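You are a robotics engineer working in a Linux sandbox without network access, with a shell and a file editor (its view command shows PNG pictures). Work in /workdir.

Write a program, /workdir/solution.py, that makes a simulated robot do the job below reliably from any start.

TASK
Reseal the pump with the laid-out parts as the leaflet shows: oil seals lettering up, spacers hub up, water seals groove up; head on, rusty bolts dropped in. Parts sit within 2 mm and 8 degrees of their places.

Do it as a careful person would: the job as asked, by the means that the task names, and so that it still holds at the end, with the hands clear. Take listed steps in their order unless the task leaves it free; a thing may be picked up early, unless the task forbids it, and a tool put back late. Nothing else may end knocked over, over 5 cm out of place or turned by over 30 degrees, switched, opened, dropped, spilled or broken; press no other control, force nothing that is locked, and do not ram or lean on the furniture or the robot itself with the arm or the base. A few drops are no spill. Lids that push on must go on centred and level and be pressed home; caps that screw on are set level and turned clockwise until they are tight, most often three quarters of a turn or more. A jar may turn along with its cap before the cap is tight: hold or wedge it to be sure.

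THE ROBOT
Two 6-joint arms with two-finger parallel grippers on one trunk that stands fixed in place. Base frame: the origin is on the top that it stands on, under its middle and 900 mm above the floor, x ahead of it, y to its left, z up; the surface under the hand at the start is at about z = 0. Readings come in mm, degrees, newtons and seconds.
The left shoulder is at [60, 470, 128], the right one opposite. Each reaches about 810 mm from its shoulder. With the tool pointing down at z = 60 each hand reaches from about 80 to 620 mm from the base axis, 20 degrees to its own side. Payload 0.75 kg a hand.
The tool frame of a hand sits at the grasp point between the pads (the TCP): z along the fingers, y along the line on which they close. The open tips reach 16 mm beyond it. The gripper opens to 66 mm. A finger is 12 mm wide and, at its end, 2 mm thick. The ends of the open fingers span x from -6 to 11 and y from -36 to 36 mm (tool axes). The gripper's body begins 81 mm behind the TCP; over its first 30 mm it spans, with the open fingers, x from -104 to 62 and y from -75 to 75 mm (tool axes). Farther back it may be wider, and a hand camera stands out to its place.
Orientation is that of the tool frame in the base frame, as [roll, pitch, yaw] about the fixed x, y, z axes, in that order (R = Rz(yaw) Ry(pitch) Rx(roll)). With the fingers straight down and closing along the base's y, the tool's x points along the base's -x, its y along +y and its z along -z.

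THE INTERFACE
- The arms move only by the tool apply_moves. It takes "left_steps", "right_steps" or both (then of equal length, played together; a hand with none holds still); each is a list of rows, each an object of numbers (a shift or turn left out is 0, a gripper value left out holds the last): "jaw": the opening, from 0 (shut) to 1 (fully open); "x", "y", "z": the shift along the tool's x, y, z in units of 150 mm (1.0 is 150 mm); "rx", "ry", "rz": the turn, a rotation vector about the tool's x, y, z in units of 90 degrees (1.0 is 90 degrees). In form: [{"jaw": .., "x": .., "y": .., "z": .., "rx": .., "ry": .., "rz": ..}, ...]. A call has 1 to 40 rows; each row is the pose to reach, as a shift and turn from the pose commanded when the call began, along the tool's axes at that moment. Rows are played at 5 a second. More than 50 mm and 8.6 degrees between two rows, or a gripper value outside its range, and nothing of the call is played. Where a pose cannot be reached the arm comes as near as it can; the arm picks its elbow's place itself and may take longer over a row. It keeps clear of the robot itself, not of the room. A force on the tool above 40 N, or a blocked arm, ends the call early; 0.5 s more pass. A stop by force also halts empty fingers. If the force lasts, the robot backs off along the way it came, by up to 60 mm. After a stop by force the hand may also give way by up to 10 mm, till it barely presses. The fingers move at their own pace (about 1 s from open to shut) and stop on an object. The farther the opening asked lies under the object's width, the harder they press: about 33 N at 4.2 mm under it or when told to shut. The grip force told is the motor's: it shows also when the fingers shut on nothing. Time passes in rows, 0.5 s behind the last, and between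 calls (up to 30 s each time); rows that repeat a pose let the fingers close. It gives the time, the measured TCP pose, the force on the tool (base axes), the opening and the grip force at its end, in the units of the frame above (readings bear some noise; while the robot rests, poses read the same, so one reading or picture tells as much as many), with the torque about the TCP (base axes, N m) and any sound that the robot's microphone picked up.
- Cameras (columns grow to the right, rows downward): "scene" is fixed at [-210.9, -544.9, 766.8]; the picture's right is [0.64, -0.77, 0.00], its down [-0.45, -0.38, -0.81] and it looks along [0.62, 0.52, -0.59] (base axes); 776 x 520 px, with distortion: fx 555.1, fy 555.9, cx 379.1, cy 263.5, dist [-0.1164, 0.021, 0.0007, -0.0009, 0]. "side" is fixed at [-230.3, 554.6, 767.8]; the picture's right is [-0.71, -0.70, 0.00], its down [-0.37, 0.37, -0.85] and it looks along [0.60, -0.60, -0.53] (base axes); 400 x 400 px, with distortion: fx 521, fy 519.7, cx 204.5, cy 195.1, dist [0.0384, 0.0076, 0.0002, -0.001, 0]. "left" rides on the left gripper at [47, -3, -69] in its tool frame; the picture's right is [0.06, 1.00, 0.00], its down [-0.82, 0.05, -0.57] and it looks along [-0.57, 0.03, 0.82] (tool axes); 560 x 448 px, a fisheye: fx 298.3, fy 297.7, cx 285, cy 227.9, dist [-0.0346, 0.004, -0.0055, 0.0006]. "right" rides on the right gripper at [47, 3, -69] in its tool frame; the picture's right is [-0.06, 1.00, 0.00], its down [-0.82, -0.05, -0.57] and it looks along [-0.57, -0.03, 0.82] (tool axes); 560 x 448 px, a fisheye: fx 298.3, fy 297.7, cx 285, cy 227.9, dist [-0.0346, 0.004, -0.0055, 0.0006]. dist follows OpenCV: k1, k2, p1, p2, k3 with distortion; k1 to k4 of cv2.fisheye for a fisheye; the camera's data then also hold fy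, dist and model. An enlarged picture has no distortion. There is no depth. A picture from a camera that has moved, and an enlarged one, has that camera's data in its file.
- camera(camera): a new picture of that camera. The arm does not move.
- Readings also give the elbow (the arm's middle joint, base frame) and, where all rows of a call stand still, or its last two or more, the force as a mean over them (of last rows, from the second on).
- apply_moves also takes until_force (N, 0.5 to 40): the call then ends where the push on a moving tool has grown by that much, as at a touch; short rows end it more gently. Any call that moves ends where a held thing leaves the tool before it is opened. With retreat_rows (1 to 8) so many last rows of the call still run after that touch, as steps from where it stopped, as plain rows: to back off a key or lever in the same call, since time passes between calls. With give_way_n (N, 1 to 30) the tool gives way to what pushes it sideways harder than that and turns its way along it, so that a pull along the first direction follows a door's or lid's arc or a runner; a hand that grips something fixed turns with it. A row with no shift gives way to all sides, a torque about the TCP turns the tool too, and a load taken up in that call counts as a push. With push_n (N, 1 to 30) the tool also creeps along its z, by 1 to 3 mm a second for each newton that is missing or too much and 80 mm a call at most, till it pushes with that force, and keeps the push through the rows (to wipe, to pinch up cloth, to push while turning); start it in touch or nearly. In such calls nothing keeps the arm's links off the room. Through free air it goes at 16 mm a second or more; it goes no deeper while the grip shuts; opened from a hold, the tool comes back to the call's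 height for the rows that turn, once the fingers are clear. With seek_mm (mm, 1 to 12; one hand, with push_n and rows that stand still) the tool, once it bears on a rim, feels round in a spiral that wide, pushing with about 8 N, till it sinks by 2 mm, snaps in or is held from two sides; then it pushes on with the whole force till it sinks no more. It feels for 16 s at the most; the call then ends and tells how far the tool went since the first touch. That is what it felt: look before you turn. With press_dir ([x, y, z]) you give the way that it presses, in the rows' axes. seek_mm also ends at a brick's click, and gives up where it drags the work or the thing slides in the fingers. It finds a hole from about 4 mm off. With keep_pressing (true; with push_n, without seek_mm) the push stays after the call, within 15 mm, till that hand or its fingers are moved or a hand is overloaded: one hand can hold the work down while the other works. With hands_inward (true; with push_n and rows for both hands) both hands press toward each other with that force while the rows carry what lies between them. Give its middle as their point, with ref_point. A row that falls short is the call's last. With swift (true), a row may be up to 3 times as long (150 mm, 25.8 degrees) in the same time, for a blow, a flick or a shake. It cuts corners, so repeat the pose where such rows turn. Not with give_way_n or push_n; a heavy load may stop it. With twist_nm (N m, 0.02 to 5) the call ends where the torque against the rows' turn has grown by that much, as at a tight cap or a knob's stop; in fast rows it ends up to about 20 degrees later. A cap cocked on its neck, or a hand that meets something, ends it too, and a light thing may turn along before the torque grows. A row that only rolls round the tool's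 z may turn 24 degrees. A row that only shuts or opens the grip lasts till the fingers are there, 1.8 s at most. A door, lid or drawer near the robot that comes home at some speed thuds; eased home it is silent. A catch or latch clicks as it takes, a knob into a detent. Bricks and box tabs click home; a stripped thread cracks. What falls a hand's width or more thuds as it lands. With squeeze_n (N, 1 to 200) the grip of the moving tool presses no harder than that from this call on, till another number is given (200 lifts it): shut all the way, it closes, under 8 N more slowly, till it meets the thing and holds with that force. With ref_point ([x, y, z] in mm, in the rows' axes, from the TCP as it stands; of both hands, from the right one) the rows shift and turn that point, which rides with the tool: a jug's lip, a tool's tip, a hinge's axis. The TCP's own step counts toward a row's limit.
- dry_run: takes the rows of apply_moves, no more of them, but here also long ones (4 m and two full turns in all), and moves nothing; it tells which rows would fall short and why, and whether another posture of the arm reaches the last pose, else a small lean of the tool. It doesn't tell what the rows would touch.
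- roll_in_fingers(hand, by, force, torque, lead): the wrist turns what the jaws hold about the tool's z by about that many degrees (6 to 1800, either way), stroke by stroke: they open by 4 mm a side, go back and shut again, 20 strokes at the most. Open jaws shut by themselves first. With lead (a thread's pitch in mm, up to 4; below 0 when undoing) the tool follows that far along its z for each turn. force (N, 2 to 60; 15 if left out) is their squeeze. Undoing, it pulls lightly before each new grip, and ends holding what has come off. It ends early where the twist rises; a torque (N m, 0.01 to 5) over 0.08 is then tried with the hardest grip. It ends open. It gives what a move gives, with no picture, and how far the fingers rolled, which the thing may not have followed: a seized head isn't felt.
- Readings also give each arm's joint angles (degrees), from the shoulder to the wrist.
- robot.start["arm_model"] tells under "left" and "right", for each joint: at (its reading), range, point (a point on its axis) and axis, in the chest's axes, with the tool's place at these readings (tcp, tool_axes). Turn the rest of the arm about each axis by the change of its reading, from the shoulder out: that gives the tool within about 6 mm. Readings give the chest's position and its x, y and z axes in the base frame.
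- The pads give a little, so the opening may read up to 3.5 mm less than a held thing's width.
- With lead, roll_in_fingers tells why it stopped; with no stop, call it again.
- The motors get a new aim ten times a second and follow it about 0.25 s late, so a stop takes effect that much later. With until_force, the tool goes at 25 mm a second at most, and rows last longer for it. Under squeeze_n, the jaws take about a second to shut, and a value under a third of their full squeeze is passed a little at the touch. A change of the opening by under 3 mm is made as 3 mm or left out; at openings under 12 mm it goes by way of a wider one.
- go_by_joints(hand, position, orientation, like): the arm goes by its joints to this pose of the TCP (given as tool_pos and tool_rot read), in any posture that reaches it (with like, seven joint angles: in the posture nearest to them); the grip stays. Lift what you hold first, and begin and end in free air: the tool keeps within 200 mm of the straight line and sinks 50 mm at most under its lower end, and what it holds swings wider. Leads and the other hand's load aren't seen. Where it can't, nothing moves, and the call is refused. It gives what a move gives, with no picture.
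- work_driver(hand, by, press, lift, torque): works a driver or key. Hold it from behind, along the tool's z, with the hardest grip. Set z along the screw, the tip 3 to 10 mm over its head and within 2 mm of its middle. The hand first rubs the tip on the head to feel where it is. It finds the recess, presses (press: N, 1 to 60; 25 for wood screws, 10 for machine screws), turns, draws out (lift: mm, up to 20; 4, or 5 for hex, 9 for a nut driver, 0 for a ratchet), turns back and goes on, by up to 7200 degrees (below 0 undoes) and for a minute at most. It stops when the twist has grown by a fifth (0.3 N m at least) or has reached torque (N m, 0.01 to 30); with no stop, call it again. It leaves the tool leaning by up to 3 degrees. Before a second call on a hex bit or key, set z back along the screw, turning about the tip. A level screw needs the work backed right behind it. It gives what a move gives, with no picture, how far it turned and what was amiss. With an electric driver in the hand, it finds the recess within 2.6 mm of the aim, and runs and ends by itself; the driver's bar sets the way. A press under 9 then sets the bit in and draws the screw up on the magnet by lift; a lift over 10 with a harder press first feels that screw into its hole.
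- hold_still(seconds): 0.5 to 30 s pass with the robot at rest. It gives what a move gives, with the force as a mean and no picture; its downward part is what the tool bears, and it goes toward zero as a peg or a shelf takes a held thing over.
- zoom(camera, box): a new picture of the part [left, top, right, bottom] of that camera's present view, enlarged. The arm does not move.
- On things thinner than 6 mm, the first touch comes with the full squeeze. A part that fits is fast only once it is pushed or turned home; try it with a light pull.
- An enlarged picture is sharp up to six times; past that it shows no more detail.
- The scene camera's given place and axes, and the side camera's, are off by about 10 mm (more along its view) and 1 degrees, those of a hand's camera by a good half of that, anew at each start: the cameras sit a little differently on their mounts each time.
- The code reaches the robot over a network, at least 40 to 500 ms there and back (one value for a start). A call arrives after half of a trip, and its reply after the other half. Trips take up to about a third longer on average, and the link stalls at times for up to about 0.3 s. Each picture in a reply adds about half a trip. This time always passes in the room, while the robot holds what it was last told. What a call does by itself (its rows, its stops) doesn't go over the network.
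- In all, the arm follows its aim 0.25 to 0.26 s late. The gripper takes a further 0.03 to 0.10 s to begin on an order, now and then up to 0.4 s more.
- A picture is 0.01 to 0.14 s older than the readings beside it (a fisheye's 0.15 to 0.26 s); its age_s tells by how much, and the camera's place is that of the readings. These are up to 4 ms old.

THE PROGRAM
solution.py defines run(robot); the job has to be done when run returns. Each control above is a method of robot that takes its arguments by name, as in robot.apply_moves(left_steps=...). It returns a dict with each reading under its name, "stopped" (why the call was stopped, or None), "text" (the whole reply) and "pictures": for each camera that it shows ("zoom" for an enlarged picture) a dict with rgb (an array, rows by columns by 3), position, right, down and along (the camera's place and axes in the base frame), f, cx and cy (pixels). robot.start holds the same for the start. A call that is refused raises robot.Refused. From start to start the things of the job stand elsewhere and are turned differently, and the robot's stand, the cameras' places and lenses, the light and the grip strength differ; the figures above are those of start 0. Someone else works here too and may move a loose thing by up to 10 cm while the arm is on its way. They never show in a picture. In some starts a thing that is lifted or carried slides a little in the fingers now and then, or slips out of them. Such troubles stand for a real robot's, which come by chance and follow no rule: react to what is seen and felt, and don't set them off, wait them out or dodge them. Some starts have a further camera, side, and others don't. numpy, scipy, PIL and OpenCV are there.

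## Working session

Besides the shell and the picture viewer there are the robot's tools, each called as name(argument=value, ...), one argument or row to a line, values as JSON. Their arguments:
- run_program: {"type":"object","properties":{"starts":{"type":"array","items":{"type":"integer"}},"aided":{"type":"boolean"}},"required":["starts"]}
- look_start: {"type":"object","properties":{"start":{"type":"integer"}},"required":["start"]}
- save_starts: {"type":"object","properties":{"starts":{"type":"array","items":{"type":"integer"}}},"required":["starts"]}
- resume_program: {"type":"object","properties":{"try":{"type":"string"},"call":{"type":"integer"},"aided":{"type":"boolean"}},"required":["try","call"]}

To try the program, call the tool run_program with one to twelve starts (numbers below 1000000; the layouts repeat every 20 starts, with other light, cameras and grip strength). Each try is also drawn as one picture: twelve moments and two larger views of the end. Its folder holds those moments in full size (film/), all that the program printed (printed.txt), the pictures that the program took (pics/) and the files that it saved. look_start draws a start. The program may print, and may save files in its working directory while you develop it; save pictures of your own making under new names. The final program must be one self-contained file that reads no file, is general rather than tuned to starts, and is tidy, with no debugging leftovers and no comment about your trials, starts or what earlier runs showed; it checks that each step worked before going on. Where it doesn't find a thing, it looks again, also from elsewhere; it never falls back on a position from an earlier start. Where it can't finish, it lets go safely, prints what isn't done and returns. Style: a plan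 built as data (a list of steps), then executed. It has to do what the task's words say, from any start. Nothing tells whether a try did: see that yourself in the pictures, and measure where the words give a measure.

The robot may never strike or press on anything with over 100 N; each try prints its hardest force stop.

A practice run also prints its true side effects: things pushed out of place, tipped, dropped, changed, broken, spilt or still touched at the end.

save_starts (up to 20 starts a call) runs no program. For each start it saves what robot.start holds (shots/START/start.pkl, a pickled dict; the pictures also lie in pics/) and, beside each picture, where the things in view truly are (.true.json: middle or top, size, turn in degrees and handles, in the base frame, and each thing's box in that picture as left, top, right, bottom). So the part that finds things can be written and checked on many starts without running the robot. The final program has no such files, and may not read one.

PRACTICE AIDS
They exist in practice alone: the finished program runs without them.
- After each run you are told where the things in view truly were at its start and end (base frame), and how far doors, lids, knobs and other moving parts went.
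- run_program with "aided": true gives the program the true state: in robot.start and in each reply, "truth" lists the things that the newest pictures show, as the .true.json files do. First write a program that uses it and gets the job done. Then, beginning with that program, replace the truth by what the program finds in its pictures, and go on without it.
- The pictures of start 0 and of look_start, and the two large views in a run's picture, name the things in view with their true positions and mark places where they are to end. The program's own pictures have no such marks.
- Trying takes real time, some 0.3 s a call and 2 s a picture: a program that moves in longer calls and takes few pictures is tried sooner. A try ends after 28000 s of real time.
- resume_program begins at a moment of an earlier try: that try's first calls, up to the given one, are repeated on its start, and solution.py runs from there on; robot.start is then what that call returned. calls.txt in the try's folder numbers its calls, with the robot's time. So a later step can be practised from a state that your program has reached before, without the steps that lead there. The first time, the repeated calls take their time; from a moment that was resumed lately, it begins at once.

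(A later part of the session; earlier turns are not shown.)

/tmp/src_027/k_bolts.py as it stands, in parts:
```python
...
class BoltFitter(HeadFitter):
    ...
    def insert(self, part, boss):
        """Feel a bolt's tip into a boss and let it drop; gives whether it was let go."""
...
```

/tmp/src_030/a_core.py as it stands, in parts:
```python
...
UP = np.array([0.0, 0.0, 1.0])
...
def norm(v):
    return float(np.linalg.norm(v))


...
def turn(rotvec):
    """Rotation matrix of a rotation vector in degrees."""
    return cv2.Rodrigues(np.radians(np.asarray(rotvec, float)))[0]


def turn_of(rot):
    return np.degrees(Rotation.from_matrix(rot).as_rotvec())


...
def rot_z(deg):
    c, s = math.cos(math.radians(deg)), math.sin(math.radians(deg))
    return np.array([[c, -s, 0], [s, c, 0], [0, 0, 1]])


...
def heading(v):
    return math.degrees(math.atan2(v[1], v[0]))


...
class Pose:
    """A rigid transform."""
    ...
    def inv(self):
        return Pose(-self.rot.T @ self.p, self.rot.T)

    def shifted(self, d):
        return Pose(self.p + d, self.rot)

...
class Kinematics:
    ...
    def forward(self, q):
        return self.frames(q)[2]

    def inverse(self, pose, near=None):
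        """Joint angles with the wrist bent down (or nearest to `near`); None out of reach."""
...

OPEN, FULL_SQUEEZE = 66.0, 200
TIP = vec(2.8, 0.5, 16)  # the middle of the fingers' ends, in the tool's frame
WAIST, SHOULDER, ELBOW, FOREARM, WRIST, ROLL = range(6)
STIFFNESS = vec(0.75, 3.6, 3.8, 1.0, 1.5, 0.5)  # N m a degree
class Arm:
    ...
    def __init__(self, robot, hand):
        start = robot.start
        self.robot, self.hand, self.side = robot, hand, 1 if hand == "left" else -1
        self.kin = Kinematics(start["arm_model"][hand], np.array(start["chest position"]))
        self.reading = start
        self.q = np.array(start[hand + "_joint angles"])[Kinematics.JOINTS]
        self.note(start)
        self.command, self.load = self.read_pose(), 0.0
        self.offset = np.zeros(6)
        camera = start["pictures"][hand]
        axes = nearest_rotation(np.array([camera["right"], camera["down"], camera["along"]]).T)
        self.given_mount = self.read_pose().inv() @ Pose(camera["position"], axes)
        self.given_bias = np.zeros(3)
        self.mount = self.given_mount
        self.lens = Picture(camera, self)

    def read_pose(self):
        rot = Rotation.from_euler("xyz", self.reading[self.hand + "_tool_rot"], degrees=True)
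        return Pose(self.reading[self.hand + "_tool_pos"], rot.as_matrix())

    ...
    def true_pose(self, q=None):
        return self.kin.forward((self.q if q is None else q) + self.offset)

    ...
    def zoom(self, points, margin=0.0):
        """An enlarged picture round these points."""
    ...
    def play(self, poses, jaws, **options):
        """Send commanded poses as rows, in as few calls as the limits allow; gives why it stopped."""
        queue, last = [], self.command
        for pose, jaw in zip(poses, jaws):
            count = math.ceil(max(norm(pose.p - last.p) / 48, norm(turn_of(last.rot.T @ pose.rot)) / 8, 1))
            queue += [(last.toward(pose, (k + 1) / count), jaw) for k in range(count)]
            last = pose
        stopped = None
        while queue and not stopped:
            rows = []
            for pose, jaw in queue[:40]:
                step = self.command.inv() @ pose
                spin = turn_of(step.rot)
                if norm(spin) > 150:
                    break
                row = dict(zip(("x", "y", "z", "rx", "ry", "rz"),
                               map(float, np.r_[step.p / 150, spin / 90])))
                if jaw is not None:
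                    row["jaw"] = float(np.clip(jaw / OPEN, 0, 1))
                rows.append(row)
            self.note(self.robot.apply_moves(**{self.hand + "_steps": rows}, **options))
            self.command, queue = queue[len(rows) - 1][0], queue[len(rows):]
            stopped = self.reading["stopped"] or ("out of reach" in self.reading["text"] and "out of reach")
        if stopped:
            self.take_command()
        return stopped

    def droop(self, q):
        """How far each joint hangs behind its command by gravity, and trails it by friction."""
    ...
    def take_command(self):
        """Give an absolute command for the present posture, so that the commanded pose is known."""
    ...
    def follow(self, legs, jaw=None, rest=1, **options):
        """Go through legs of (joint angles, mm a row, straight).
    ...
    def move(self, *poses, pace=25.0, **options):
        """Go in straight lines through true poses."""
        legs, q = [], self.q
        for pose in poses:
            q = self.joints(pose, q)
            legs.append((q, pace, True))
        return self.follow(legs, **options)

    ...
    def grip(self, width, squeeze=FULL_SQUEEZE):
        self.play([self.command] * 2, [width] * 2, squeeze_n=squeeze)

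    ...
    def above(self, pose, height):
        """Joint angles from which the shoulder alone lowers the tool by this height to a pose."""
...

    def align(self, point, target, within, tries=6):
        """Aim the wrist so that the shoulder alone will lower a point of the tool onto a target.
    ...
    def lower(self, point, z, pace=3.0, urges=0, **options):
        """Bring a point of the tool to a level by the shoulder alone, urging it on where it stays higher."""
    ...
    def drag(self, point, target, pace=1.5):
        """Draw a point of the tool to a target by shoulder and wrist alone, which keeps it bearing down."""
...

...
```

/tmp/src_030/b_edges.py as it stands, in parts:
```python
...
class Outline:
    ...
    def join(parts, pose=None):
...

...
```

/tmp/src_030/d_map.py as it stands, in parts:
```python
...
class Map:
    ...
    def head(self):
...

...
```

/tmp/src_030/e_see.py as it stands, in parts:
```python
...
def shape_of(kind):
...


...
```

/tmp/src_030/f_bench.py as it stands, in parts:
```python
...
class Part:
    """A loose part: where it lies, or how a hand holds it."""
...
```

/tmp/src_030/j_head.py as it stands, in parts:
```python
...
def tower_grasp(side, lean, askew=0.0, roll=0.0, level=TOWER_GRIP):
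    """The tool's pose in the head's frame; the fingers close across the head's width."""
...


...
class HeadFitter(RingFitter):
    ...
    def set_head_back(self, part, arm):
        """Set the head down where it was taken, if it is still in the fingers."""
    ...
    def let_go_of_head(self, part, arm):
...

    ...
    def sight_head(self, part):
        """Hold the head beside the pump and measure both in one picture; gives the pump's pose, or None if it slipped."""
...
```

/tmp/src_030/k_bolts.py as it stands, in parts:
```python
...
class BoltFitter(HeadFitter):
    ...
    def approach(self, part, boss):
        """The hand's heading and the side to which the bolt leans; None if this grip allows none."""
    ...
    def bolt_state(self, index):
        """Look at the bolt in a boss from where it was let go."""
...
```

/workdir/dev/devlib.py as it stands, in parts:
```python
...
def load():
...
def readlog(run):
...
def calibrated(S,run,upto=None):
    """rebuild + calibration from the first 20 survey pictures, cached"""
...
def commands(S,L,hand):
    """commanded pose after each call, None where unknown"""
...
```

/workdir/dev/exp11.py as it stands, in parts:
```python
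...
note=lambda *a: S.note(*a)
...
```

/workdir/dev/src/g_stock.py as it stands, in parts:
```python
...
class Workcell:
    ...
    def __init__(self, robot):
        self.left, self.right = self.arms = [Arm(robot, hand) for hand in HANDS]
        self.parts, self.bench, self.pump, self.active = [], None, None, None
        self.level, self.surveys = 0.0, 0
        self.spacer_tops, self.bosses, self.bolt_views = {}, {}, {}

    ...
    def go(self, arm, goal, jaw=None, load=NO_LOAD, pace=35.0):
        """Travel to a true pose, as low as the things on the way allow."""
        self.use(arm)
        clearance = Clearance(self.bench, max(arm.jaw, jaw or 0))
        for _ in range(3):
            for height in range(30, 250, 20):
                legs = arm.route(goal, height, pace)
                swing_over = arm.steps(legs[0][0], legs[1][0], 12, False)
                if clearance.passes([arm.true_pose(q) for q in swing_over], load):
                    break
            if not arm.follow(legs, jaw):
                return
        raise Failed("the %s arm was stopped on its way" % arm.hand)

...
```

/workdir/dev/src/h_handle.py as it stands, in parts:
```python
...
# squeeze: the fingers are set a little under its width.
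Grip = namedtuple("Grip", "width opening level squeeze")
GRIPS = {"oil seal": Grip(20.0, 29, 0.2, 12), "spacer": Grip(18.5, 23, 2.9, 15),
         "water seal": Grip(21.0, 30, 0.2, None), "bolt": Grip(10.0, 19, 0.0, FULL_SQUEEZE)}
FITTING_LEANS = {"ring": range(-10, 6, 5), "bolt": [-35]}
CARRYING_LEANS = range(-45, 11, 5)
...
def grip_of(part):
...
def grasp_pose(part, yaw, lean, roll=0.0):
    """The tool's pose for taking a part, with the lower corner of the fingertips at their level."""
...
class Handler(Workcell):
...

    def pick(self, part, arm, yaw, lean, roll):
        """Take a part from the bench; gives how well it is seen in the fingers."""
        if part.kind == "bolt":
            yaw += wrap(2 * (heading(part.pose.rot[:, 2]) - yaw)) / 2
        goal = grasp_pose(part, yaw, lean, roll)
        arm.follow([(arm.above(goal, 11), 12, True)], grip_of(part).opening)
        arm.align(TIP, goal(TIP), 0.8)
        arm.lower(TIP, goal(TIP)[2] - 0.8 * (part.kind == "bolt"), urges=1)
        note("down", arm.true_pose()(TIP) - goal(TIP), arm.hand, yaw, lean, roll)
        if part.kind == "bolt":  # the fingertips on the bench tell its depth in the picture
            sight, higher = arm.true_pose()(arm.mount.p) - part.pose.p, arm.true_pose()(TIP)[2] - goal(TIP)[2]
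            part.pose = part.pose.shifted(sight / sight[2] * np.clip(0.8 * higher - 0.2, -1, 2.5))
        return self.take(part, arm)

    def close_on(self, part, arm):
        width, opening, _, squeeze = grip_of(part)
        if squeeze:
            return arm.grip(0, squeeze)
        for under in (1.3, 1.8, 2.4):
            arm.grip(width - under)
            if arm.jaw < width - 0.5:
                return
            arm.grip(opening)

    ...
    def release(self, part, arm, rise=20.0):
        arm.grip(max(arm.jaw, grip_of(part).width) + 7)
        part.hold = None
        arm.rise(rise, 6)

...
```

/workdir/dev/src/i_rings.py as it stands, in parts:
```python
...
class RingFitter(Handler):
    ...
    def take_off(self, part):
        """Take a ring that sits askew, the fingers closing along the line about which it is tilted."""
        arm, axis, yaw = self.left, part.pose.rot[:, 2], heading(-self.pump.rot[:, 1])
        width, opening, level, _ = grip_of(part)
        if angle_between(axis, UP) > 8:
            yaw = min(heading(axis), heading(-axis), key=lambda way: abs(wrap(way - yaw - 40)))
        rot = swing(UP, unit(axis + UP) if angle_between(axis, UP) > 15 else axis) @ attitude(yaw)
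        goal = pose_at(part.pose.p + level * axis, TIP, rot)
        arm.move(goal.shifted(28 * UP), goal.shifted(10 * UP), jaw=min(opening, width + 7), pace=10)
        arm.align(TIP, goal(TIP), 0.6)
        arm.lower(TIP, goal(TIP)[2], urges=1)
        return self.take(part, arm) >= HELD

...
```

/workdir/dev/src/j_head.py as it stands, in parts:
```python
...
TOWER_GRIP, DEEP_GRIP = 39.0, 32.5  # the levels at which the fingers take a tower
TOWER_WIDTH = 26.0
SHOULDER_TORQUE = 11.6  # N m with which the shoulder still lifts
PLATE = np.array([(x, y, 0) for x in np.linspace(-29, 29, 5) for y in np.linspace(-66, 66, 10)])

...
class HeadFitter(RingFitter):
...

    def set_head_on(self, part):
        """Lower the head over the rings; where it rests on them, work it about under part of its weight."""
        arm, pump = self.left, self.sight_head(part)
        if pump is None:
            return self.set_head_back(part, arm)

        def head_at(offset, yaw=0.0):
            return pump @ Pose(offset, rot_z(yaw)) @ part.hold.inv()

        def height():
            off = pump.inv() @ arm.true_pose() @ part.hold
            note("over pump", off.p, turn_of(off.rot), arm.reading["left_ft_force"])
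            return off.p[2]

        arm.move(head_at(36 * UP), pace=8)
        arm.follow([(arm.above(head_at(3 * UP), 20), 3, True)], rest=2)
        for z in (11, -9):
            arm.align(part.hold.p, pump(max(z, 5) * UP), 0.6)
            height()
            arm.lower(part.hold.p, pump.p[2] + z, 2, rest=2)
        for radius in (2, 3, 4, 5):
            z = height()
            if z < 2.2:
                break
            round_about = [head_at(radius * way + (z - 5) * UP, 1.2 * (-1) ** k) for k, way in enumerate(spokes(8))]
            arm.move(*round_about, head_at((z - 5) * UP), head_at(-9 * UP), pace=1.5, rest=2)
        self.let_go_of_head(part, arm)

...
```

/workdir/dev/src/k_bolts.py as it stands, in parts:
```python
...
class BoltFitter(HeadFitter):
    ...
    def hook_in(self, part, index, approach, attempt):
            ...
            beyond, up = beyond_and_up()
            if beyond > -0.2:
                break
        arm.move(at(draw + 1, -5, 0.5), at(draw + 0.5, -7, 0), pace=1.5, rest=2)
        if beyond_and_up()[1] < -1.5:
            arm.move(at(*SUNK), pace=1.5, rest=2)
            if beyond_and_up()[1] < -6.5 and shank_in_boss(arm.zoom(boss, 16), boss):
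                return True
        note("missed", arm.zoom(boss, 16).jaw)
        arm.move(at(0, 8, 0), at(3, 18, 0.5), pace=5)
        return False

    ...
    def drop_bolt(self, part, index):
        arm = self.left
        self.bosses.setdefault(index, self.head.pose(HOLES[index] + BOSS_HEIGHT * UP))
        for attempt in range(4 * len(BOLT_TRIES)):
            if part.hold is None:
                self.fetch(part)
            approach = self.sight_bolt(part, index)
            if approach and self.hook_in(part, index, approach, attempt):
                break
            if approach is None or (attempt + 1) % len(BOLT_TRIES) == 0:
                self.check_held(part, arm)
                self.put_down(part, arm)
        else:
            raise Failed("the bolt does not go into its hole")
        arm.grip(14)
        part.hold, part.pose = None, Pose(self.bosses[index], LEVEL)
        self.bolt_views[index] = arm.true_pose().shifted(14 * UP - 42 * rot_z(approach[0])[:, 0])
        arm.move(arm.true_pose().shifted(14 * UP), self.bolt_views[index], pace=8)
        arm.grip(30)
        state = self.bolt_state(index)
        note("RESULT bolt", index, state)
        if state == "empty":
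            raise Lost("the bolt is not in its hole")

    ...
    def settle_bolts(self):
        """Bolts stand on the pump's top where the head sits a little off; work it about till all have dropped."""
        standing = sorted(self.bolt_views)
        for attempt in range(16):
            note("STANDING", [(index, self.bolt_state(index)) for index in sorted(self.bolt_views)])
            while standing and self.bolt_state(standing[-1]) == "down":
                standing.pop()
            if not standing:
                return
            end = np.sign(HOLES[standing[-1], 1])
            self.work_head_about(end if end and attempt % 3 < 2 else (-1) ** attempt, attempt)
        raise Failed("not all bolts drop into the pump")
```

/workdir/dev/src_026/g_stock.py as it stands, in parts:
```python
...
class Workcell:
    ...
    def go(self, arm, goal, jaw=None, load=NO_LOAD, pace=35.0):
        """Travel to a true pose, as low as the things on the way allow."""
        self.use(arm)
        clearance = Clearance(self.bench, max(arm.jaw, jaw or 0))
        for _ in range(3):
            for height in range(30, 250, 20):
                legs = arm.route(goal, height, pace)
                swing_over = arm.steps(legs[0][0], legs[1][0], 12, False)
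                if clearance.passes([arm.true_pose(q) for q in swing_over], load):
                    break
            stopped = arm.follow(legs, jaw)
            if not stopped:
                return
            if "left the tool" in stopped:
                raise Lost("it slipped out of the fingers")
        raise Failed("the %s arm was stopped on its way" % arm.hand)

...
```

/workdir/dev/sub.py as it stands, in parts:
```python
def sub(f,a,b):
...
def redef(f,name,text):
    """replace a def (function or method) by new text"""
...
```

```bash
cd /workdir; for s in 43 44 45 47 35 30 34 38; do echo "# $s"; grep -E "STANDING" runs/030_start$s/out.txt | sed -E 's/standing/S/g; s/down/d/g; s/[][]//g' | tr '\n' '|'; echo; done; python - <<'E'
import sys; sys.path.insert(0,'/workdir/dev')
from devlib import *
L=readlog('030_start46')
for n in (203,204,205,206,342,343,344,345,346,400,401,402,403): print(n,L[n][0],L[n][2].get('left_tool_pos'),(L[n][2].get('stopped') or '')[:70])
E
cat dev/src/e_see.py
```

```text
# 43
734 STANDING 0 S 1 S 2 S 3 S 4 S|758 STANDING 0 d 1 d 2 d 3 d 4 d|
# 44
679 STANDING 0 d 1 S 2 d 3 S 4 S|703 STANDING 0 d 1 d 2 d 3 S 4 S|728 STANDING 0 d 1 d 2 d 3 d 4 d|
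# 45
650 STANDING 0 S 1 S 2 S 3 S 4 S|675 STANDING 0 d 1 d 2 d 3 d 4 d|
# 47
664 STANDING 0 S 1 S 2 S 3 S 4 S|688 STANDING 0 d 1 d 2 d 3 d 4 d|
# 35
735 STANDING 0 S 1 S 2 S 3 S 4 S|760 STANDING 0 d 1 d 2 d 3 d 4 d|
# 30
652 STANDING 0 S 1 S 2 S 3 d 4 d|680 STANDING 0 d 1 d 2 d 3 d 4 d|
# 34
574 STANDING 0 S 1 S 2 S 3 d 4 S|600 STANDING 0 S 1 S 2 S 3 d 4 S|628 STANDING 0 d 1 d 2 d 3 d 4 d|
# 38
683 STANDING 0 S 1 S 2 S 3 S 4 d|710 STANDING 0 S 1 S 2 S 3 S 4 d|737 STANDING 0 S 1 S 2 S 3 d 4 d|765 STANDING 0 d 1 d 2 d 3 d 4 d|
203 apply_moves [266.6, 428.3, 238.1] 
204 apply_moves [266.5, 428.4, 238.1] stopped in row 3 (right hand): the held thing left the tool; the comma
205 go_by_joints [266.5, 428.4, 238.1] 
206 apply_moves [266.5, 428.4, 238.1] 
342 apply_moves [267.8, 428.4, 236.5] 
343 apply_moves [267.8, 428.4, 236.5] stopped in row 1 (right hand): the force on the tool passed its limit 
344 go_by_joints [267.8, 428.4, 236.4] 
345 apply_moves [267.7, 428.4, 236.4] 
346 apply_moves [267.7, 428.4, 236.3] 
400 apply_moves [271.4, 428.9, 236.5] 
401 apply_moves [271.3, 428.9, 236.4] stopped in row 1 (right hand): the force on the tool passed its limit 
402 go_by_joints [271.3, 428.9, 236.4] 
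403 apply_moves [271.3, 428.9, 236.3] 
# ---------------------------------------------------------------- seeing the parts from close by

LEVEL = np.eye(3)
FIXED = 0.01


def shape_of(kind):
    return "spacer" if kind.endswith("spacer") else kind


def lying_bolt(middle, way):
    """The pose of a bolt on the bench whose head lies toward a heading from its middle."""
    rot = rot_z(way) @ rot_y(87)
    return Pose(middle + 17 * rot[:, 2], rot)


def resting(kind, spot, way):
    """The pose of a ring or bolt that lies at a spot of the bench top."""
    return lying_bolt(spot + 4.1 * UP, way) if kind == "bolt" else Pose(spot, rot_z(way))


def middle_of(kind, pose):
    return pose({"bolt": -17, "head": 24}.get(kind, 3) * UP)


def see_ring(picture, shape, rough, reach):
    """A ring that lies on the bench, level or with one side propped on something."""
    def fitted(start, tilt, reaches):
        return Fit([picture], partial(outline, feet=False), start, (2, 2, 2, tilt, tilt, FIXED), LEVEL, reaches, yellow)

    outline, yellow = partial(ring_outline, shape), float(shape == "spacer")
    start, _ = best_match(picture, outline, [Pose(rough.p, LEVEL)], reach, 3, yellow=yellow)
    level, tilted = fitted(start, 1, (14, 8, 5, 3)), [fitted(start, 8, (18, 14, 10, 8, 5, 3))]
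    if max(level.share, tilted[0].share) < 0.72:
        propped = [Pose(rough.p + 0.15 * tilt * UP, turn(np.cross(UP, low) * tilt))
                   for tilt in (9, 18) for low in spokes(10)]
        tilted.append(fitted(best_match(picture, outline, propped, reach, 3, yellow=yellow)[0], 6, (14, 10, 8, 5, 3)))
    return max([level] + tilted, key=lambda fit: fit.share + 0.06 * (fit is level))


def face_shades(picture, pose, radii, z):
    """Logarithms of the brightness on circles round a ring's axis: radius by angle."""
    points = pose(np.multiply.outer(radii, spokes(216)) + z * UP)
    return np.log(picture.sample(cv2.GaussianBlur(picture.gray(), (0, 0), 1.1), picture.project(points)) + 3)


def groove_depth(picture, pose):
    """How much darker the middle of a seal's face is than its inner lip."""
    lip, middle = (face_shades(picture, pose, radii, 4.9).mean(0) for radii in ((6.6, 6.9), (8.2, 8.5, 8.8)))
    return float(np.median(lip - middle))


def lettering(picture, pose):
    """How strongly the eight lettered panels of an oil seal show on a ring's face."""
    shade = face_shades(picture, pose, np.linspace(7.7, 8.9, 5), 4.5).mean(0)
    ripple = np.clip(shade - ndimage.median_filter(shade, 31, mode="wrap"), -0.5, 0.5)
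    return float(abs(np.fft.rfft(ripple)[8])) * 2 / len(ripple)


def see_seal(picture, rough, reach):
    """The fit and the kind of a dark ring on the bench; a plain washer has no kind."""
    water = see_ring(picture, "water seal", rough, reach)
    if water.share_of(3) > 0.7 and groove_depth(picture, water.pose) > 0.3:
        return water, "water seal"
    oil = see_ring(picture, "oil seal", rough, reach)
    return oil, "oil seal" if lettering(picture, oil.pose) > 0.1 else None


def brassiness(pictures, place):
    """How yellow a spacer is beside the bench top, over the views that are free of glare."""
    radii, values = np.arange(7, 23, 0.7), []
    for picture in pictures:
        uv = picture.project(place + 3 * UP + np.multiply.outer(radii, spokes(48)))
        if (25 < angle_between(picture.camera.p - place, UP) < 70 and picture.shows(uv).all()
                and picture.sample(picture.arm.open_view, uv).all()):
            rgb = picture.sample(picture.rgb.astype(np.float32), uv)
            yellow = np.log((rgb[..., 1] + 4) / (rgb[..., 2] + 4))
            yellow = (yellow - np.median(yellow[radii > 17]))[radii < 13.5]
            brass = (yellow > 0.2) & (rgb[radii < 13.5].max(2) < 250)
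            if brass.mean() > 0.4:
                values.append(np.median(yellow[brass]))
    return float(np.mean(values)) if values else math.nan


def see_bolt(picture, rough, reach):
    way, middle = heading(rough.rot[:, 2]), middle_of("bolt", rough)
    roughs = [lying_bolt(middle, way + back + d) for back in (0, 180) for d in range(-9, 10, 3)]
    start, _ = best_match(picture, bolt_outline, roughs, reach, 4)
    start = Fit([picture], bolt_outline, start, (2, 2, 1.5, 1, 1, 5)).pose
    return Fit([picture], bolt_outline, start, (2, 2, 1.2, 1.2, 1.2, 5), reaches=(6, 4, 3))


def see_head(picture, rough, reach, turns=range(-6, 7, 2)):
    """The standing head, and how clearly its fifth boss tells which way round it is."""
    start, _ = best_match(picture, head_outline, [Pose(rough.p, rot_z(d) @ rough.rot) for d in turns], reach, 2, yellow=1)
    fits = [Fit([picture], head_outline, Pose(start.p, rot_z(back) @ start.rot), (3, 3, 2, 0.3, 0.3, 3),
                reaches=(8, 6, 4, 3), yellow=1, least=0.04) for back in (0, 180)]
    return max(fits, key=lambda fit: fit.evidence(4)), abs(fits[0].evidence(4) - fits[1].evidence(4))


def see_held_head(picture, hold):
    """The head between the fingers: it can slide down and swivel about the line on which they close."""
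    rough = picture.tool @ hold
    fits = [Fit([picture], head_outline, rough.shifted(-slid * UP), (1, 1.5, 2, 2, 1, 1.5), rough.rot,
                (14, 10, 8, 6, 4, 3), 1, 0.04) for slid in (0, 4, 8, 12)]
    return max(fits, key=lambda fit: fit.share)


def see_pump(pictures, rough, reach):
    roughs = [Pose(rough.p, rot_z(d) @ rough.rot) for d in range(-4, 5, 2)]
    start, _ = best_match(pictures[-1], pump_outline, roughs, reach, 2)
    return Fit(pictures, pump_outline, start, (3, 3, 3, 0.2, 0.2, 2), reaches=(10, 8, 6, 4, 3), least=0.03)


def see_held_ring(picture, shape, hold, plunger=None):
    """A ring between the fingers: it can slide along them and swivel about the line on which they close."""
    tool, yellow = picture.tool, float(shape == "spacer")
    squash = max(0.0, 1 - (picture.jaw + 0.3) / 21) if shape == "water seal" else 0.0

    def outline(pose, picture):
        whole = ring_outline(shape, pose, picture, plunger=plunger)
        whole.points = whole.points - squash * np.outer((whole.points - pose.p) @ tool.rot[:, 1], tool.rot[:, 1])
        return whole

    roughs = [tool @ Pose(hold.p + z * UP, rot_y(tilt) @ hold.rot) for z in (-2, 0, 2) for tilt in (-12, 0, 12)]
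    slid = tool.inv() @ best_match(picture, outline, roughs, 2.5, 3, yellow=yellow)[0]
    slid.p[1] = hold.p[1]
    fits = [Fit([picture], outline, tool @ start, (1.5, 0.5, 1.2, 1.5, 6, FIXED), tool.rot, reaches, yellow)
            for start, reaches in ((hold, (24, 18, 14, 10, 8, 5, 3)), (slid, (12, 10, 8, 5, 3)))]
    return fits[int(fits[1].share > fits[0].share + 0.03)]


def see_held_bolt(picture, hold):
    """A bolt whose head is between the fingers; as it can swivel there, its two ends are sought apart."""
    def outline(pose, picture, groups=(0, 1, 2, 3)):
        whole = Outline.join([bolt_outline(pose, picture), Outline.join([circle(3 * UP, 4.6, 32, group=1)], pose)])
        whole.contrast = whole.contrast * (whole.group != 1)
        whole.visible = whole.visible & np.isin(whole.group, groups)
        return whole

    def sight(groups, z, reach):
        point = rough(z * UP)
        scale = picture.focal[0] / norm(point - eye)
        scores, shifts = shift_scores(picture, outline(rough, picture, groups), reach * scale, 3)
        scores = scores - 0.12 * np.hypot(*np.meshgrid(shifts, shifts)) / (reach * scale)
        row, column = np.unravel_index(scores.argmax(), scores.shape)
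        return picture.camera.rot @ picture.rays(picture.project(point) + [shifts[column], shifts[row]])

    rough, eye = picture.tool @ hold, picture.camera.p
    head, ray = sight([1], 0, 4) * norm(rough.p - eye), sight([2, 3], -BOLT_LENGTH, 7)
    tip = ray * (ray @ head + math.sqrt(max(BOLT_LENGTH ** 2 - norm(np.cross(ray, head)) ** 2, 0)))
    start = Pose(eye + head, swing(rough.rot[:, 2], head - tip) @ rough.rot)
    return Fit([picture], outline, start, (0.8, 0.6, 0.8, 2, 2, 2), picture.tool.rot, (7, 5, 3))


def see_boss(picture, rough, reach):
    """The top of one of the head's bosses, with its hole."""
    start, _ = best_match(picture, boss_outline, [Pose(rough, LEVEL)], reach, 2, yellow=1)
    return Fit([picture], boss_outline, start, (1, 1, 0.7, FIXED, FIXED, FIXED), reaches=(8, 6, 4, 3), yellow=1, least=0.04)


def steel_share(picture, point, offsets, dark=0):
    """How many spots near a point (mm toward the camera, sideways and up) show steel, not brass or its glare."""
    spots = point + np.array(list(product(*offsets))) @ rot_z(heading(picture.camera.p - point)).T
    light, yellow = picture.sample(edge_channels(picture), picture.project(spots)[None])[0].T
    return float(np.mean((yellow < 0.14) & (light < 150) | (light < dark)))


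def covers_far_side(picture, boss):
    """Whether a bolt hides the far side of a boss's top; in the shade it mirrors the brass."""
    return steel_share(picture, boss, ((-5.5, -4.5), (-1.2, 0, 1.2), [0]), 45) > 0.6


def shank_in_boss(picture, boss):
    """Whether a bolt's shank covers the far side of a boss's top and leaves its near side free."""
    note("shank", covers_far_side(picture, boss), steel_share(picture, boss, ((4.8, 5.6), (-1.2, 0, 1.2), [0])))
    return covers_far_side(picture, boss) and steel_share(picture, boss, ((4.8, 5.6), (-1.2, 0, 1.2), [0])) < 0.4


def see_dropped_bolt(picture, boss):
    """Whether a boss is "empty", or its bolt is "standing" on the pump's top or is "down"."""
    (down, lead), (standing, rival) = (
        best_match(picture, partial(filled_boss_outline, height), [Pose(boss, LEVEL)], 4, 2, yellow=1)
        for height in (0, STANDING_HEIGHT))
    note("standing", lead, rival)
    if not covers_far_side(picture, (down if lead > rival else standing).p):
        return "empty"
    return "down" if lead > rival + 0.18 else "standing"


def see_plunger(picture, top, floor, slides):
    """The top of a plunger that may have slid by any of these heights; rings hide it up to a floor."""
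    def outline(pose, picture):
        return plunger_outline(pose, picture, min(10.0, pose.p[2] - floor))

    start, _ = best_match(picture, outline, [Pose(top + z * UP, LEVEL) for z in slides], 1.0, 2)
    return Fit([picture], outline, start, (0.7, 0.7, 0.2 * np.ptp(slides) + 0.1, FIXED, FIXED, FIXED),
               reaches=(8, 6, 4, 3), least=0.03)


def see_threaded_ring(picture, shape, top, seat):
    """A ring on a plunger: level at any height down to its seat, or hanging askew from the plunger's top."""
    outline, yellow = partial(ring_outline, shape, plunger=top), float(shape == "spacer")
    level = [Pose(np.r_[top[:2], z], LEVEL) for z in np.arange(seat - 1, top[2] + 1, 0.7)]
    askew = [Pose(top + 0.7 * low - (1 + 0.07 * tilt) * UP, turn(np.cross(UP, low) * tilt))
             for tilt in (7, 14, 21, 28, 35) for low in spokes(16)]
    starts = [best_match(picture, outline, roughs, reach, 2, yellow=yellow)[0] for roughs, reach in ((level, 0.6), (askew, 2.5))]
    fits = [Fit([picture], outline, start, (0.8, 0.8, 3, 6, 6, FIXED), reaches=(12, 10, 8, 6, 4, 3), yellow=yellow)
            for start in starts]
    return fits[int(fits[1].share > fits[0].share + 0.03)]
```

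```bash
cd /workdir; cat > /tmp/k.py <<'E'
import sys; sys.path.insert(0,'/workdir/dev')
from devlib import *
S=load()
for run in sys.argv[1:]:
  L,arms,P=calibrated(S,run)
  for h in ('left','right'):
    a=arms[h]; C=commands(S,L,h); out=[]; acc=[]
    for n,(name,k,r) in enumerate(L):
        if r.get('stopped'): 
            if acc: out.append('%s(%d)'%(np.round(np.mean(acc,0),1)[[1,2,5]],len(acc))); acc=[]
            out.append('<%d %s>'%(n,r['stopped'].split('(')[1][0]+('F' if 'force' in r['stopped'][:70] else 'H')))
        if name=='apply_moves' and h+'_steps' in k and len(k[h+'_steps'])>8 and C[n] is not None:
            a.note(r); acc.append(a.kin.inverse(C[n],a.q)-a.q-a.droop(a.q)[0])
            if len(acc)==25: out.append('%s'%np.round(np.mean(acc,0),1)[[1,2,5]]); acc=[]
    print(run,h,' '.join(out))
E
python /tmp/k.py 030_start46 030_start30 029_start53 029_start30 030_start43 027_start36 2>&1 | sed -E 's/ +/ /g; s/\[ /[/g'
```

```text
030_start46 left [0.3 0.3 -0.1] [0.6 0.4 0.1](14) <204 rH> [-0.5 -0. 0.4](22) <343 rF> [-0.5 -0. 0.5](11) <401 rF> [0.3 1.6 0.8](15) <512 lH> [1.1 0.5 -0.1](16) <679 lH> [0.4 0. 0. ]
030_start46 right [-0.1 0.5 0. ](17) <204 rH> [0. 0. -0.1](24) <343 rF> [0.1 -0.1 0.1](12) <401 rF> [-0.9 0.8 -0.8](1) <512 lH> [-0.4 1.4 -0.3](3) <679 lH>
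030_start30 left [0.2 0.2 -0. ] [0.6 0.4 0.1] [0.5 0.6 0.1](6) <414 rF> [-0.1 0.1 0. ]
030_start30 right [0.1 0.3 -0. ] [0.4 -0.1 -0.1](12) <414 rF>
029_start53 left [0. 0.2 0. ] [0.6 0.3 -0.1](23) <341 lH> [0.3 -0.8 -0. ](5) <375 lF> <377 lF> <379 lF> <381 lF> [-0.1 0.1 -0.1] [0.5 0.3 0. ] [0.4 0.3 0. ]
029_start53 right [0.2 0.2 0. ] [0.2 0.5 -0. ](4) <341 lH> <375 lF> <377 lF> <379 lF> <381 lF>
029_start30 left [0. 0.2 0. ] [0.7 0.2 0.1](19) <313 rH> [0.9 -0.4 0.1](9) <413 rF> [0.2 -0. 0. ] [0.6 -0.3 0.1] [0.5 -0.2 0.2] [0.5 -0.2 0.2]
029_start30 right [0.1 0.3 0. ] <313 rH> [0.4 -0.1 -0.2](10) <413 rF>
030_start43 left [0.1 0.3 0. ] [0.4 0.2 0. ] [0.5 -0. 0.1](24) <394 rH> [0.2 -0.4 0.2] [0.6 -0.2 0.1]
030_start43 right [-0. 0.3 -0. ] [0.2 0.2 -0. ](24) <394 rH>
027_start36 left [-0.2 0.2 0.1](17) <75 rF> <81 rF> <83 rF> [0.2 0.5 0.4] [0.4 0.5 0.4]
027_start36 right [-0.1 0.3 -0.1](15) <75 rF> [-0.1 -1.4 0.2](1) <81 rF> <83 rF>
```

```bash
cd /workdir; cat dev/sub.py; cat > /tmp/ed.py <<'E'
import sys; sys.path.insert(0,'/workdir/dev')
from sub import *
sub('a_core','''        if stopped:
            self.take_command()
        return stopped
''','''        if self.reading["stopped"]:  # a stop changes the commands of both arms
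            self.other.take_command()
        if stopped:
            self.take_command()
        return stopped
''')
sub('a_core','''        self.command, self.load = self.read_pose(), 0.0
''','''        self.command, self.load, self.other = self.read_pose(), 0.0, None
''')
sub('g_stock','''        self.parts, self.bench, self.pump, self.active = [], None, None, None
''','''        self.left.other, self.right.other = self.right, self.left
        self.parts, self.bench, self.pump, self.active = [], None, None, None
''')
sub('g_stock','''            if not arm.follow(legs, jaw):
                return
''','''            stopped = arm.follow(legs, jaw)
            if not stopped or (stopped == OUT_OF_REACH and norm(arm.true_pose().p - goal.p) < 12):
                return
''')
sub('a_core','''("out of reach" in self.reading["text"] and "out of reach")''','''(OUT_OF_REACH in self.reading["text"] and OUT_OF_REACH)''')
sub('a_core','''OPEN, FULL_SQUEEZE = 66.0, 200
''','''OPEN, FULL_SQUEEZE = 66.0, 200
OUT_OF_REACH = "out of reach"
''')
sub('k_bolts','''        self.bolt_views[index] = arm.true_pose().shifted(14 * UP - 42 * rot_z(approach[0])[:, 0])
        arm.move(arm.true_pose().shifted(14 * UP), self.bolt_views[index], pace=8)
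        arm.grip(30)
''','''        above = arm.true_pose().shifted(14 * UP)
        arm.move(above, above.shifted(-42 * rot_z(approach[0])[:, 0]), pace=8)
        arm.grip(30)
        self.bolt_views[index] = arm.true_pose()
''')
sub('h_handle','''        goal = grasp_pose(part, yaw, lean, roll)
        arm.follow([(arm.above(goal, 11), 12, True)], grip_of(part).opening)
        arm.align(TIP, goal(TIP), 0.8)
        arm.lower(TIP, goal(TIP)[2] - 0.8 * (part.kind == "bolt"), urges=1)
''','''        goal = grasp_pose(part, yaw, lean, roll)
        self.straddle(part, arm, goal)
''')
sub('h_handle','''    def pick(self, part, arm, yaw, lean, roll):
''','''    def straddle(self, part, arm, goal):
        """Lower the open fingers round a part. They come down on an arc, so they aim at the part's top."""
        _, opening, _, _, top = grip_of(part)
        aim, level = goal.shifted(top * UP), goal(TIP)[2]
        arm.follow([(arm.above(aim, 11 - top / 2), 12, True)], opening)
        arm.align(TIP, aim(TIP), 0.8)
        arm.lower(TIP, level - 0.8 * (part.kind == "bolt"), urges=1)
        if shape_of(part.kind) == "spacer" and arm.true_pose()(TIP)[2] > level + 3.2:
            note("on the hub", arm.true_pose()(TIP) - goal(TIP))
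            arm.lower(TIP, level + 9)  # a finger stands on the hub: open wider and push the hub to the middle
            arm.grip(opening + 7)
            arm.lower(TIP, level + 2.6)
            arm.grip(opening - 1.5)
            arm.lower(TIP, level, urges=1)

    def pick(self, part, arm, yaw, lean, roll):
''')
sub('h_handle','''Grip = namedtuple("Grip", "width opening level squeeze")
GRIPS = {"oil seal": Grip(20.0, 29, 0.2, 12), "spacer": Grip(18.5, 23, 2.9, 15),
         "water seal": Grip(21.0, 30, 0.2, None), "bolt": Grip(10.0, 19, 0.0, FULL_SQUEEZE)}
''','''Grip = namedtuple("Grip", "width opening level top squeeze")
GRIPS = {"oil seal": Grip(20.0, 29, 0.2, 1.0, 12), "spacer": Grip(18.5, 23, 2.9, 4.5, 15),
         "water seal": Grip(21.0, 30, 0.2, 1.0, None), "bolt": Grip(10.0, 19, 0.0, 0.0, FULL_SQUEEZE)}
''')
sub('h_handle','''        _, opening, _, _, top = grip_of(part)
''','''        opening, top = grip_of(part).opening, grip_of(part).top
''')
sub('h_handle','''        width, opening, _, squeeze = grip_of(part)
''','''        width, opening, _, _, squeeze = grip_of(part)
''')
sub('i_rings','''        width, opening, level, _ = grip_of(part)
''','''        width, opening, level, _, _ = grip_of(part)
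''')
sub('h_handle','''        arm.grip(max(arm.jaw, grip_of(part).width) + 7)
        part.hold = None
''','''        width, opening, _, _, _ = grip_of(part)
        arm.grip(max(arm.jaw, width) + min(7, opening - width))
        part.hold = None
''')
redef('j_head','set_head_on','''    def land_head(self, part, pump, yaw):
        """Lower the head over the rings; gives whether it goes all the way down.

        Where it rests on the spacers' flanges, it is set down lightly beside that place and drawn outward,
        the one way in which the arm is stiff.
        """
        arm, point, pump = self.left, part.hold.p, pump @ Pose(0 * UP, rot_z(yaw))
        outward = rot_z(heading(pump.p - arm.kin.shoulder))

        def pressed_height():
            arm.lower(point, pump.p[2] - 7, 2, rest=2)
            note("over pump", pump.inv()(arm.true_pose()(point)), turn_of(pump.rot.T @ arm.true_pose().rot @ part.hold.rot), arm.reading["left_ft_force"])
            return arm.true_pose()(point)[2] - pump.p[2]

        arm.move(pump.shifted(36 * UP) @ part.hold.inv(), pace=8)
        arm.follow([(arm.above(pump.shifted(3 * UP) @ part.hold.inv(), 20), 3, True)], rest=2)
        arm.align(point, pump(11 * UP), 0.6)
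        arm.lower(point, pump.p[2] + 12, 2, rest=2)
        arm.align(point, pump(8 * UP), 0.6)
        rest = height = pressed_height()
        for aside in HEAD_TRIES:
            if height < 4.9:
                break
            arm.lower(point, pump.p[2] + rest + 4.5, rest=2)
            arm.align(point, pump.p + outward @ (-2.3, aside, rest), 0.5)
            note("peck", aside, (arm.true_pose()(point) - pump.p) @ outward)
            arm.lower(point, pump.p[2] + rest - 3.5, 1.5)
            note("touch", (arm.true_pose()(point) - pump.p) @ outward)
            arm.drag(point, pump.p + outward @ (2.8, aside, rest - 3.5), 0.5)
            note("drawn", (arm.true_pose()(point) - pump.p) @ outward)
            height = pressed_height()
        return height < 4.9

    def set_head_on(self, part):
        """Set the head that is in the fingers on the pump, or else back where it stood."""
        for yaw in (0, 1.2, -1.2):
            pump = self.sight_head(part)
            if pump is None:
                break
            if self.land_head(part, pump, yaw):
                return self.let_go_of_head(part, self.left)
        self.set_head_back(part, self.left)
''')
sub('j_head','''TOWER_WIDTH = 26.0
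''','''TOWER_WIDTH = 26.0
HEAD_TRIES = (0, -1.4, 1.4, -2.8, 2.8)  # mm aside
''')
E
python /tmp/ed.py && python - <<'E'
import sys; sys.path.insert(0,'/workdir/dev')
from devlib import *
S=load()
E
cat dev/t_plan.py | head -40; sed -n 1,150p dev/src/a_core.py
```

```text
def sub(f,a,b):
    f='/workdir/dev/src/'+f.replace('.py','')+'.py'; s=open(f).read(); assert s.count(a)==1,(s.count(a),a); open(f,'w').write(s.replace(a,b))
def redef(f,name,text):
    """replace a def (function or method) by new text"""
    import re
    f='/workdir/dev/src/'+f.replace('.py','')+'.py'; L=open(f).read().split('\n')
    i=[k for k,l in enumerate(L) if re.match(r'\s*def %s\('%name,l)]; assert len(i)==1,(name,i); i=i[0]
    ind=len(L[i])-len(L[i].lstrip()); j=i+1
    while j<len(L) and (not L[j].strip() or len(L[j])-len(L[j].lstrip())>ind): j+=1
    while not L[j-1].strip(): j-=1
    open(f,'w').write('\n'.join(L[:i]+(text.strip('\n').split('\n') if text.strip() else [])+L[j+(not text.strip()):]))
import sys; sys.path.insert(0,'/workdir/dev')
from t_hop import *
def name(w):
    for p in w.parts:
        if p.kind=='seal': p.kind='oil seal'
        if p.kind=='spacer': p.kind='clean spacer'
if __name__=='__main__':
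  for k in (map(int,sys.argv[2:]) if sys.argv[2:] else range(20)):
    w=cell(k); name(w); t=time.time(); txt=''; T=truth(k)
    real=lambda p: any(S.norm(np.array(t['centre'][:2])-p.middle[:2])<8 for t in T if 'seal' in t['name'] or 'spacer' in t['name'])
    if sys.argv[1]=='rings':
        for p in w.parts:
            if p.kind!='head' and (p.kind=='bolt' or real(p)):
                w.parts[0].hold=1 if p.kind=='bolt' else None
                c=w.best_grasp(p,w.arms,CARRYING_LEANS)
                if c is None or c[0]>12: txt+=' | %s %s %s'%(p.kind,p.middle[:2],c and '%.0f %s %d %d %d'%(c[0],c[1].hand,*c[2:]))
    else:
        for p in w.parts:
            if p.kind not in('head','bolt') and real(p): p.hold=1
        head=w.parts[0]
        for i in range(4):
            g=[]
            for back in (0,180):
                hp=Part('head',Pose(head.pose.p,rot_z(back)@head.pose.rot)); head.hold=1; g.append(w.carrying_grasp(hp)); head.hold=None
            if all(g): txt+=' carry'; break
            try: arm,grasp,rise,waist,twist=w.plan_hop(head)
            except Failed as e: txt+=' FAIL'; break
            q=arm.joints(head.pose@grasp); st=head.pose@grasp
            head.pose=swung(arm,st,0,waist,twist)@grasp.inv()
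            txt+=' | %s q3 %.0f tilt %.0f rise %d waist %d twist %d -> (%d,%d) r %d'%(arm.hand[0],q[2],angle_between(grasp.rot[:,2],-UP),rise,waist,twist,*head.pose.p[:2],radial(head.pose.p-w.left.kin.shoulder))
    print(k,txt,'%.1fs'%(time.time()-t),flush=True)
import math
from collections import namedtuple
from functools import partial
from itertools import product

import cv2
import numpy as np
from scipy import ndimage
from scipy.spatial.transform import Rotation

UP = np.array([0.0, 0.0, 1.0])
EX, EY = np.eye(3)[:2]
HANDS = ("left", "right")


class Failed(Exception):
    """A step could not be done."""


class Lost(Failed):
    """A thing is not where it was thought to be; a new look round may help."""


# ---------------------------------------------------------------- geometry

def vec(*values):
    return np.array(values, float)


def norm(v):
    return float(np.linalg.norm(v))


def unit(v):
    v = np.asarray(v, float)
    return v / (np.linalg.norm(v, axis=-1, keepdims=True) + 1e-12)


def turn(rotvec):
    """Rotation matrix of a rotation vector in degrees."""
    return cv2.Rodrigues(np.radians(np.asarray(rotvec, float)))[0]


def turn_of(rot):
    return np.degrees(Rotation.from_matrix(rot).as_rotvec())


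def rot_y(deg):
    c, s = math.cos(math.radians(deg)), math.sin(math.radians(deg))
    return np.array([[c, 0, s], [0, 1, 0], [-s, 0, c]])


def rot_z(deg):
    c, s = math.cos(math.radians(deg)), math.sin(math.radians(deg))
    return np.array([[c, -s, 0], [s, c, 0], [0, 0, 1]])


def swing(a, b):
    """The least rotation that takes direction a to direction b."""
    axis = np.cross(unit(a), unit(b))
    return turn(unit(axis) * math.degrees(math.atan2(norm(axis), unit(a) @ unit(b))))


def angle_between(a, b):
    return math.degrees(math.acos(np.clip(unit(a) @ unit(b), -1, 1)))


def heading(v):
    return math.degrees(math.atan2(v[1], v[0]))


def wrap(deg):
    return (deg + 180) % 360 - 180


def nearest_rotation(m):
    u, _, vt = np.linalg.svd(m)
    return u @ vt


def attitude(yaw, lean=0.0):
    """Fingers down, the camera looking toward yaw; a positive lean raises the camera."""
    return rot_z(yaw) @ rot_y(180 + lean)


class Pose:
    """A rigid transform."""

    def __init__(self, p, rot):
        self.p, self.rot = np.asarray(p, float), np.asarray(rot, float)

    def __matmul__(self, other):
        return Pose(self.p + self.rot @ other.p, self.rot @ other.rot)

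    def __call__(self, points):
        return np.asarray(points, float) @ self.rot.T + self.p

    def inv(self):
        return Pose(-self.rot.T @ self.p, self.rot.T)

    def shifted(self, d):
        return Pose(self.p + d, self.rot)

    def toward(self, other, part):
        w = turn_of(self.rot.T @ other.rot)
        return Pose(self.p + part * (other.p - self.p), self.rot @ turn(part * w))


def pose_at(point, in_tool, rot):
    """The tool pose of this rotation that brings a point of the tool to a place."""
    return Pose(point - rot @ in_tool, rot)


class Kinematics:
    """An arm with a spherical wrist, its lengths taken from the robot's arm model."""

    JOINTS = [0, 1, 3, 4, 5, 6]

    def __init__(self, model, chest):
        axes = unit(np.array(model["axis"])[self.JOINTS])
        points = np.array(model["point"])[self.JOINTS] + chest
        link = Pose(np.zeros(3), np.eye(3))
        zero_axes, zero_points = [], []
        for axis, point, at in zip(axes, points, np.array(model["at"])[self.JOINTS]):
            zero_axes.append(link.rot @ axis)
            zero_points.append(link(point))
            back = turn(-at * axis)
            link = link @ Pose(point - back @ point, back)
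        self.sign = np.round(np.sum(zero_axes, axis=1))
        self.range = np.array(model["range"])[self.JOINTS]
        self.shoulder = zero_points[1]
        upper = zero_points[2] - self.shoulder
        self.upper = norm(upper)
        self.crank = math.degrees(math.atan2(upper[0], upper[2]))
        self.fore = norm(zero_points[4] - zero_points[2])
        self.hand = norm(link(np.array(model["tcp"]) + chest) - zero_points[4])

    def frames(self, q):
        """The elbow, the wrist and the tool's pose."""
        t = q * self.sign
        base = rot_z(t[0])
        elbow = self.shoulder + self.upper * (base @ rot_y(t[1] + self.crank))[:, 2]
        fore = base @ rot_y(t[1] + t[2])
        wrist = elbow + self.fore * fore[:, 2]
        rot = fore @ rot_z(t[3]) @ rot_y(t[4]) @ rot_z(t[5])
        return elbow, wrist, Pose(wrist + self.hand * rot[:, 2], rot)

    def forward(self, q):
        return self.frames(q)[2]
```

```bash
cd /workdir; cat > /tmp/ed.py <<'E'
import sys; sys.path.insert(0,'/workdir/dev')
from sub import *
sub('j_head','''        rest = height = pressed_height()
        for aside in HEAD_TRIES:
            if height < 4.9:
                break
''','''        rest = pressed_height()
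        if rest < 4.9:
            return True
        for aside in HEAD_TRIES:
''')
sub('j_head','''            height = pressed_height()
        return height < 4.9
''','''            if pressed_height() < rest - 4:
                return True
        return False
''')
sub('k_bolts','''            note("STANDING", [(index, self.bolt_state(index)) for index in sorted(self.bolt_views)])
''','''            note("settle", attempt, standing)
''')
sub('k_bolts','''        note("missed", arm.zoom(boss, 16).jaw)
''','''        note("missed")
''')
E
python /tmp/ed.py; ls runs/030_start42 | head -20; sed -n 100,104p runs/030_start42/calls.txt | cut -c1-400; du -sh runs; df -h /workdir | tail -1; which pyflakes pylint flake8; ls /tmp/*.py | head -30
```

```text
cal.pkl
calls.txt
ck_b.pkl
ck_h.pkl
ck_w.pkl
film
film.png
log.pkl
out.txt
pics
printed.txt
solution.py
src.py
100 258.6 s apply_moves
101 259.0 s zoom
102 260.8 s apply_moves
103 262.4 s apply_moves
104 264.3 s apply_moves
8.0G	runs
/dev/vda        252G   11G   72G  13% /
/tmp/a.py
/tmp/b.py
/tmp/e.py
/tmp/ed.py
/tmp/ed1.py
/tmp/ed2.py
/tmp/ed3.py
/tmp/h.py
/tmp/h2.py
/tmp/hm.py
/tmp/ig.py
/tmp/ig2.py
/tmp/j.py
/tmp/k.py
/tmp/sol_10659431.py
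/tmp/sol_13155912.py
/tmp/sol_13488904.py
/tmp/sol_14668440.py
/tmp/sol_15156509.py
/tmp/sol_15256304.py
/tmp/sol_16197.py
/tmp/sol_16408509.py
/tmp/sol_16712300.py
/tmp/sol_16800571.py
/tmp/sol_16852354.py
/tmp/sol_16891135.py
/tmp/sol_16974960.py
/tmp/sol_19637411.py
/tmp/sol_19654394.py
/tmp/sol_20405734.pywhich: no pyflakes in (/usr/local/sbin:/usr/local/bin:/usr/sbin:/usr/bin:/sbin:/bin)
which: no pylint in (/usr/local/sbin:/usr/local/bin:/usr/sbin:/usr/bin:/sbin:/bin)
which: no flake8 in (/usr/local/sbin:/usr/local/bin:/usr/sbin:/usr/bin:/sbin:/bin)
```

```bash
cd /workdir; cat > dev/fake.py <<'E'
import sys; sys.path.insert(0,'/workdir/dev')
from devlib import *
from scipy.spatial.transform import Rotation
class Echo:
    """ideal arms with an optional floor for the left fingertips"""
    Refused=KeyError
    def __init__(s,S,w): s.S,s.w,s.n,s.floor=S,w,0,None; s.cmd={a.hand:a.command for a in w.arms}; s.r=dict(w.left.reading)
    def out(s,h):
        S=s.S; a=s.w.left if h=='left' else s.w.right; q=a.kin.inverse(s.cmd[h],a.q); q=q-a.droop(q)[0]; p=a.kin.forward(q)
        if s.floor is not None: p=p.shifted(max(0,s.floor-a.true_pose(q)(S.TIP)[2])*S.UP)
        s.n+=1; s.r=dict(s.r,stopped=None,text='')
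        s.r[h+'_tool_pos']=p.p; s.r[h+'_tool_rot']=Rotation.from_matrix(p.rot).as_euler('xyz',degrees=True); s.r[h+'_joint angles']=np.insert(q,2,0).tolist(); return s.r
    def apply_moves(s,**k):
        h='left' if 'left_steps' in k else 'right'; w=k[h+'_steps'][-1]; S=s.S
        s.cmd[h]=s.cmd[h]@S.Pose(150*np.array([w[a] for a in 'xyz']),S.turn(90*np.array([w['r'+a] for a in 'xyz'])))
        if 'jaw' in w: s.r[h+'_gripper_width']=max(w['jaw']*66,getattr(s,'held',0))
        return s.out(h)
    def go_by_joints(s,hand,position,orientation,like):
        s.cmd[hand]=s.S.Pose(position,Rotation.from_euler('xyz',orientation,degrees=True).as_matrix()); return s.out(hand)
def resume(S,run,tag):
    w=pickle.load(open(f'/workdir/runs/{run}/ck_{tag}.pkl','rb')); r=Echo(S,w)
    for a in w.arms: a.robot=r
    w.left.other,w.right.other=w.right,w.left
    S.note=lambda *a: print('[%d]'%r.n,*map(fmt,a)); return w,r
E
python - <<'E'
import sys; sys.path.insert(0,'/workdir/dev')
from fake import *
S=load(); w,r=resume(S,'030_start41','w'); head=w.head
g=S.tower_grasp(-90,-5,level=S.DEEP_GRIP); head.hold=g.inv(); w.left.load=11
w.go(w.left,w.pump.shifted(w.pump.rot@(-74,0,42))@g)
r.floor=(w.pump.shifted(7.6*S.UP)@g)(S.TIP)[2]
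print(w.land_head(head,w.pump,1.2)); r.floor=None; w.left.load=0
p=S.Part('clean spacer',S.Pose((300,50,0),np.eye(3))); goal=S.grasp_pose(p,-160,0); w.go(w.left,goal.shifted(25*S.UP)); r.floor=8.1
w.straddle(p,w.left,goal); print(w.left.true_pose()(S.TIP)-goal(S.TIP),r.n)
E
cp -r dev/src /tmp/src_031; cp dev/exp11.py solution.py
```

```text
[10] over pump [-3.37  2.24  7.71] [ 1.66  1.84 -0.75] [9.40 -6.60 -0.40]
[12] peck 0 [-1.48 -0.06 15.67]
[13] touch [-3.13 -0.31  7.68]
[14] drawn [-3.02 -0.16  7.72]
[15] over pump [-7.68  5.57  7.92] [ 4.56  5.66 -1.19] [9.40 -6.60 -0.40]
[18] peck -1.40 [-1.43 -1.13 15.39]
[19] touch [-3.08 -1.31  7.82]
[20] drawn [-2.7  -2.28  7.88]
[21] over pump [-8.49  3.66  8.19] [ 6.28  8.73 -1.43] [9.40 -6.60 -0.40]
[24] peck 1.40 [-1.57  1.68 14.95]
[25] touch [-3.21  1.58  8.08]
[26] drawn [-2.38  0.56  8.16]
[27] over pump [-6.12  5.59  8.56] [ 8.94 11.15 -1.88] [9.40 -6.60 -0.40]
[30] peck -2.80 [-1.5  -2.54 15.18]
[31] touch [-3.2  -2.55  8.46]
[32] drawn [-2.06 -3.49  8.56]
[33] over pump [-8.13  2.21  9.07] [10.45 14.78 -2.16] [9.40 -6.60 -0.40]
[36] peck 2.80 [-1.48  3.08 14.61]
[37] touch [-3.15  3.18  8.98]
[38] drawn [-1.68  2.15  9.09]
[39] over pump [-3.93  6.26  9.71] [13.82 17.1  -2.6 ] [9.40 -6.60 -0.40]
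False
[44] on the hub [-1.77  3.24  5.24]
[-6.87 12.19  5.24] 50
```

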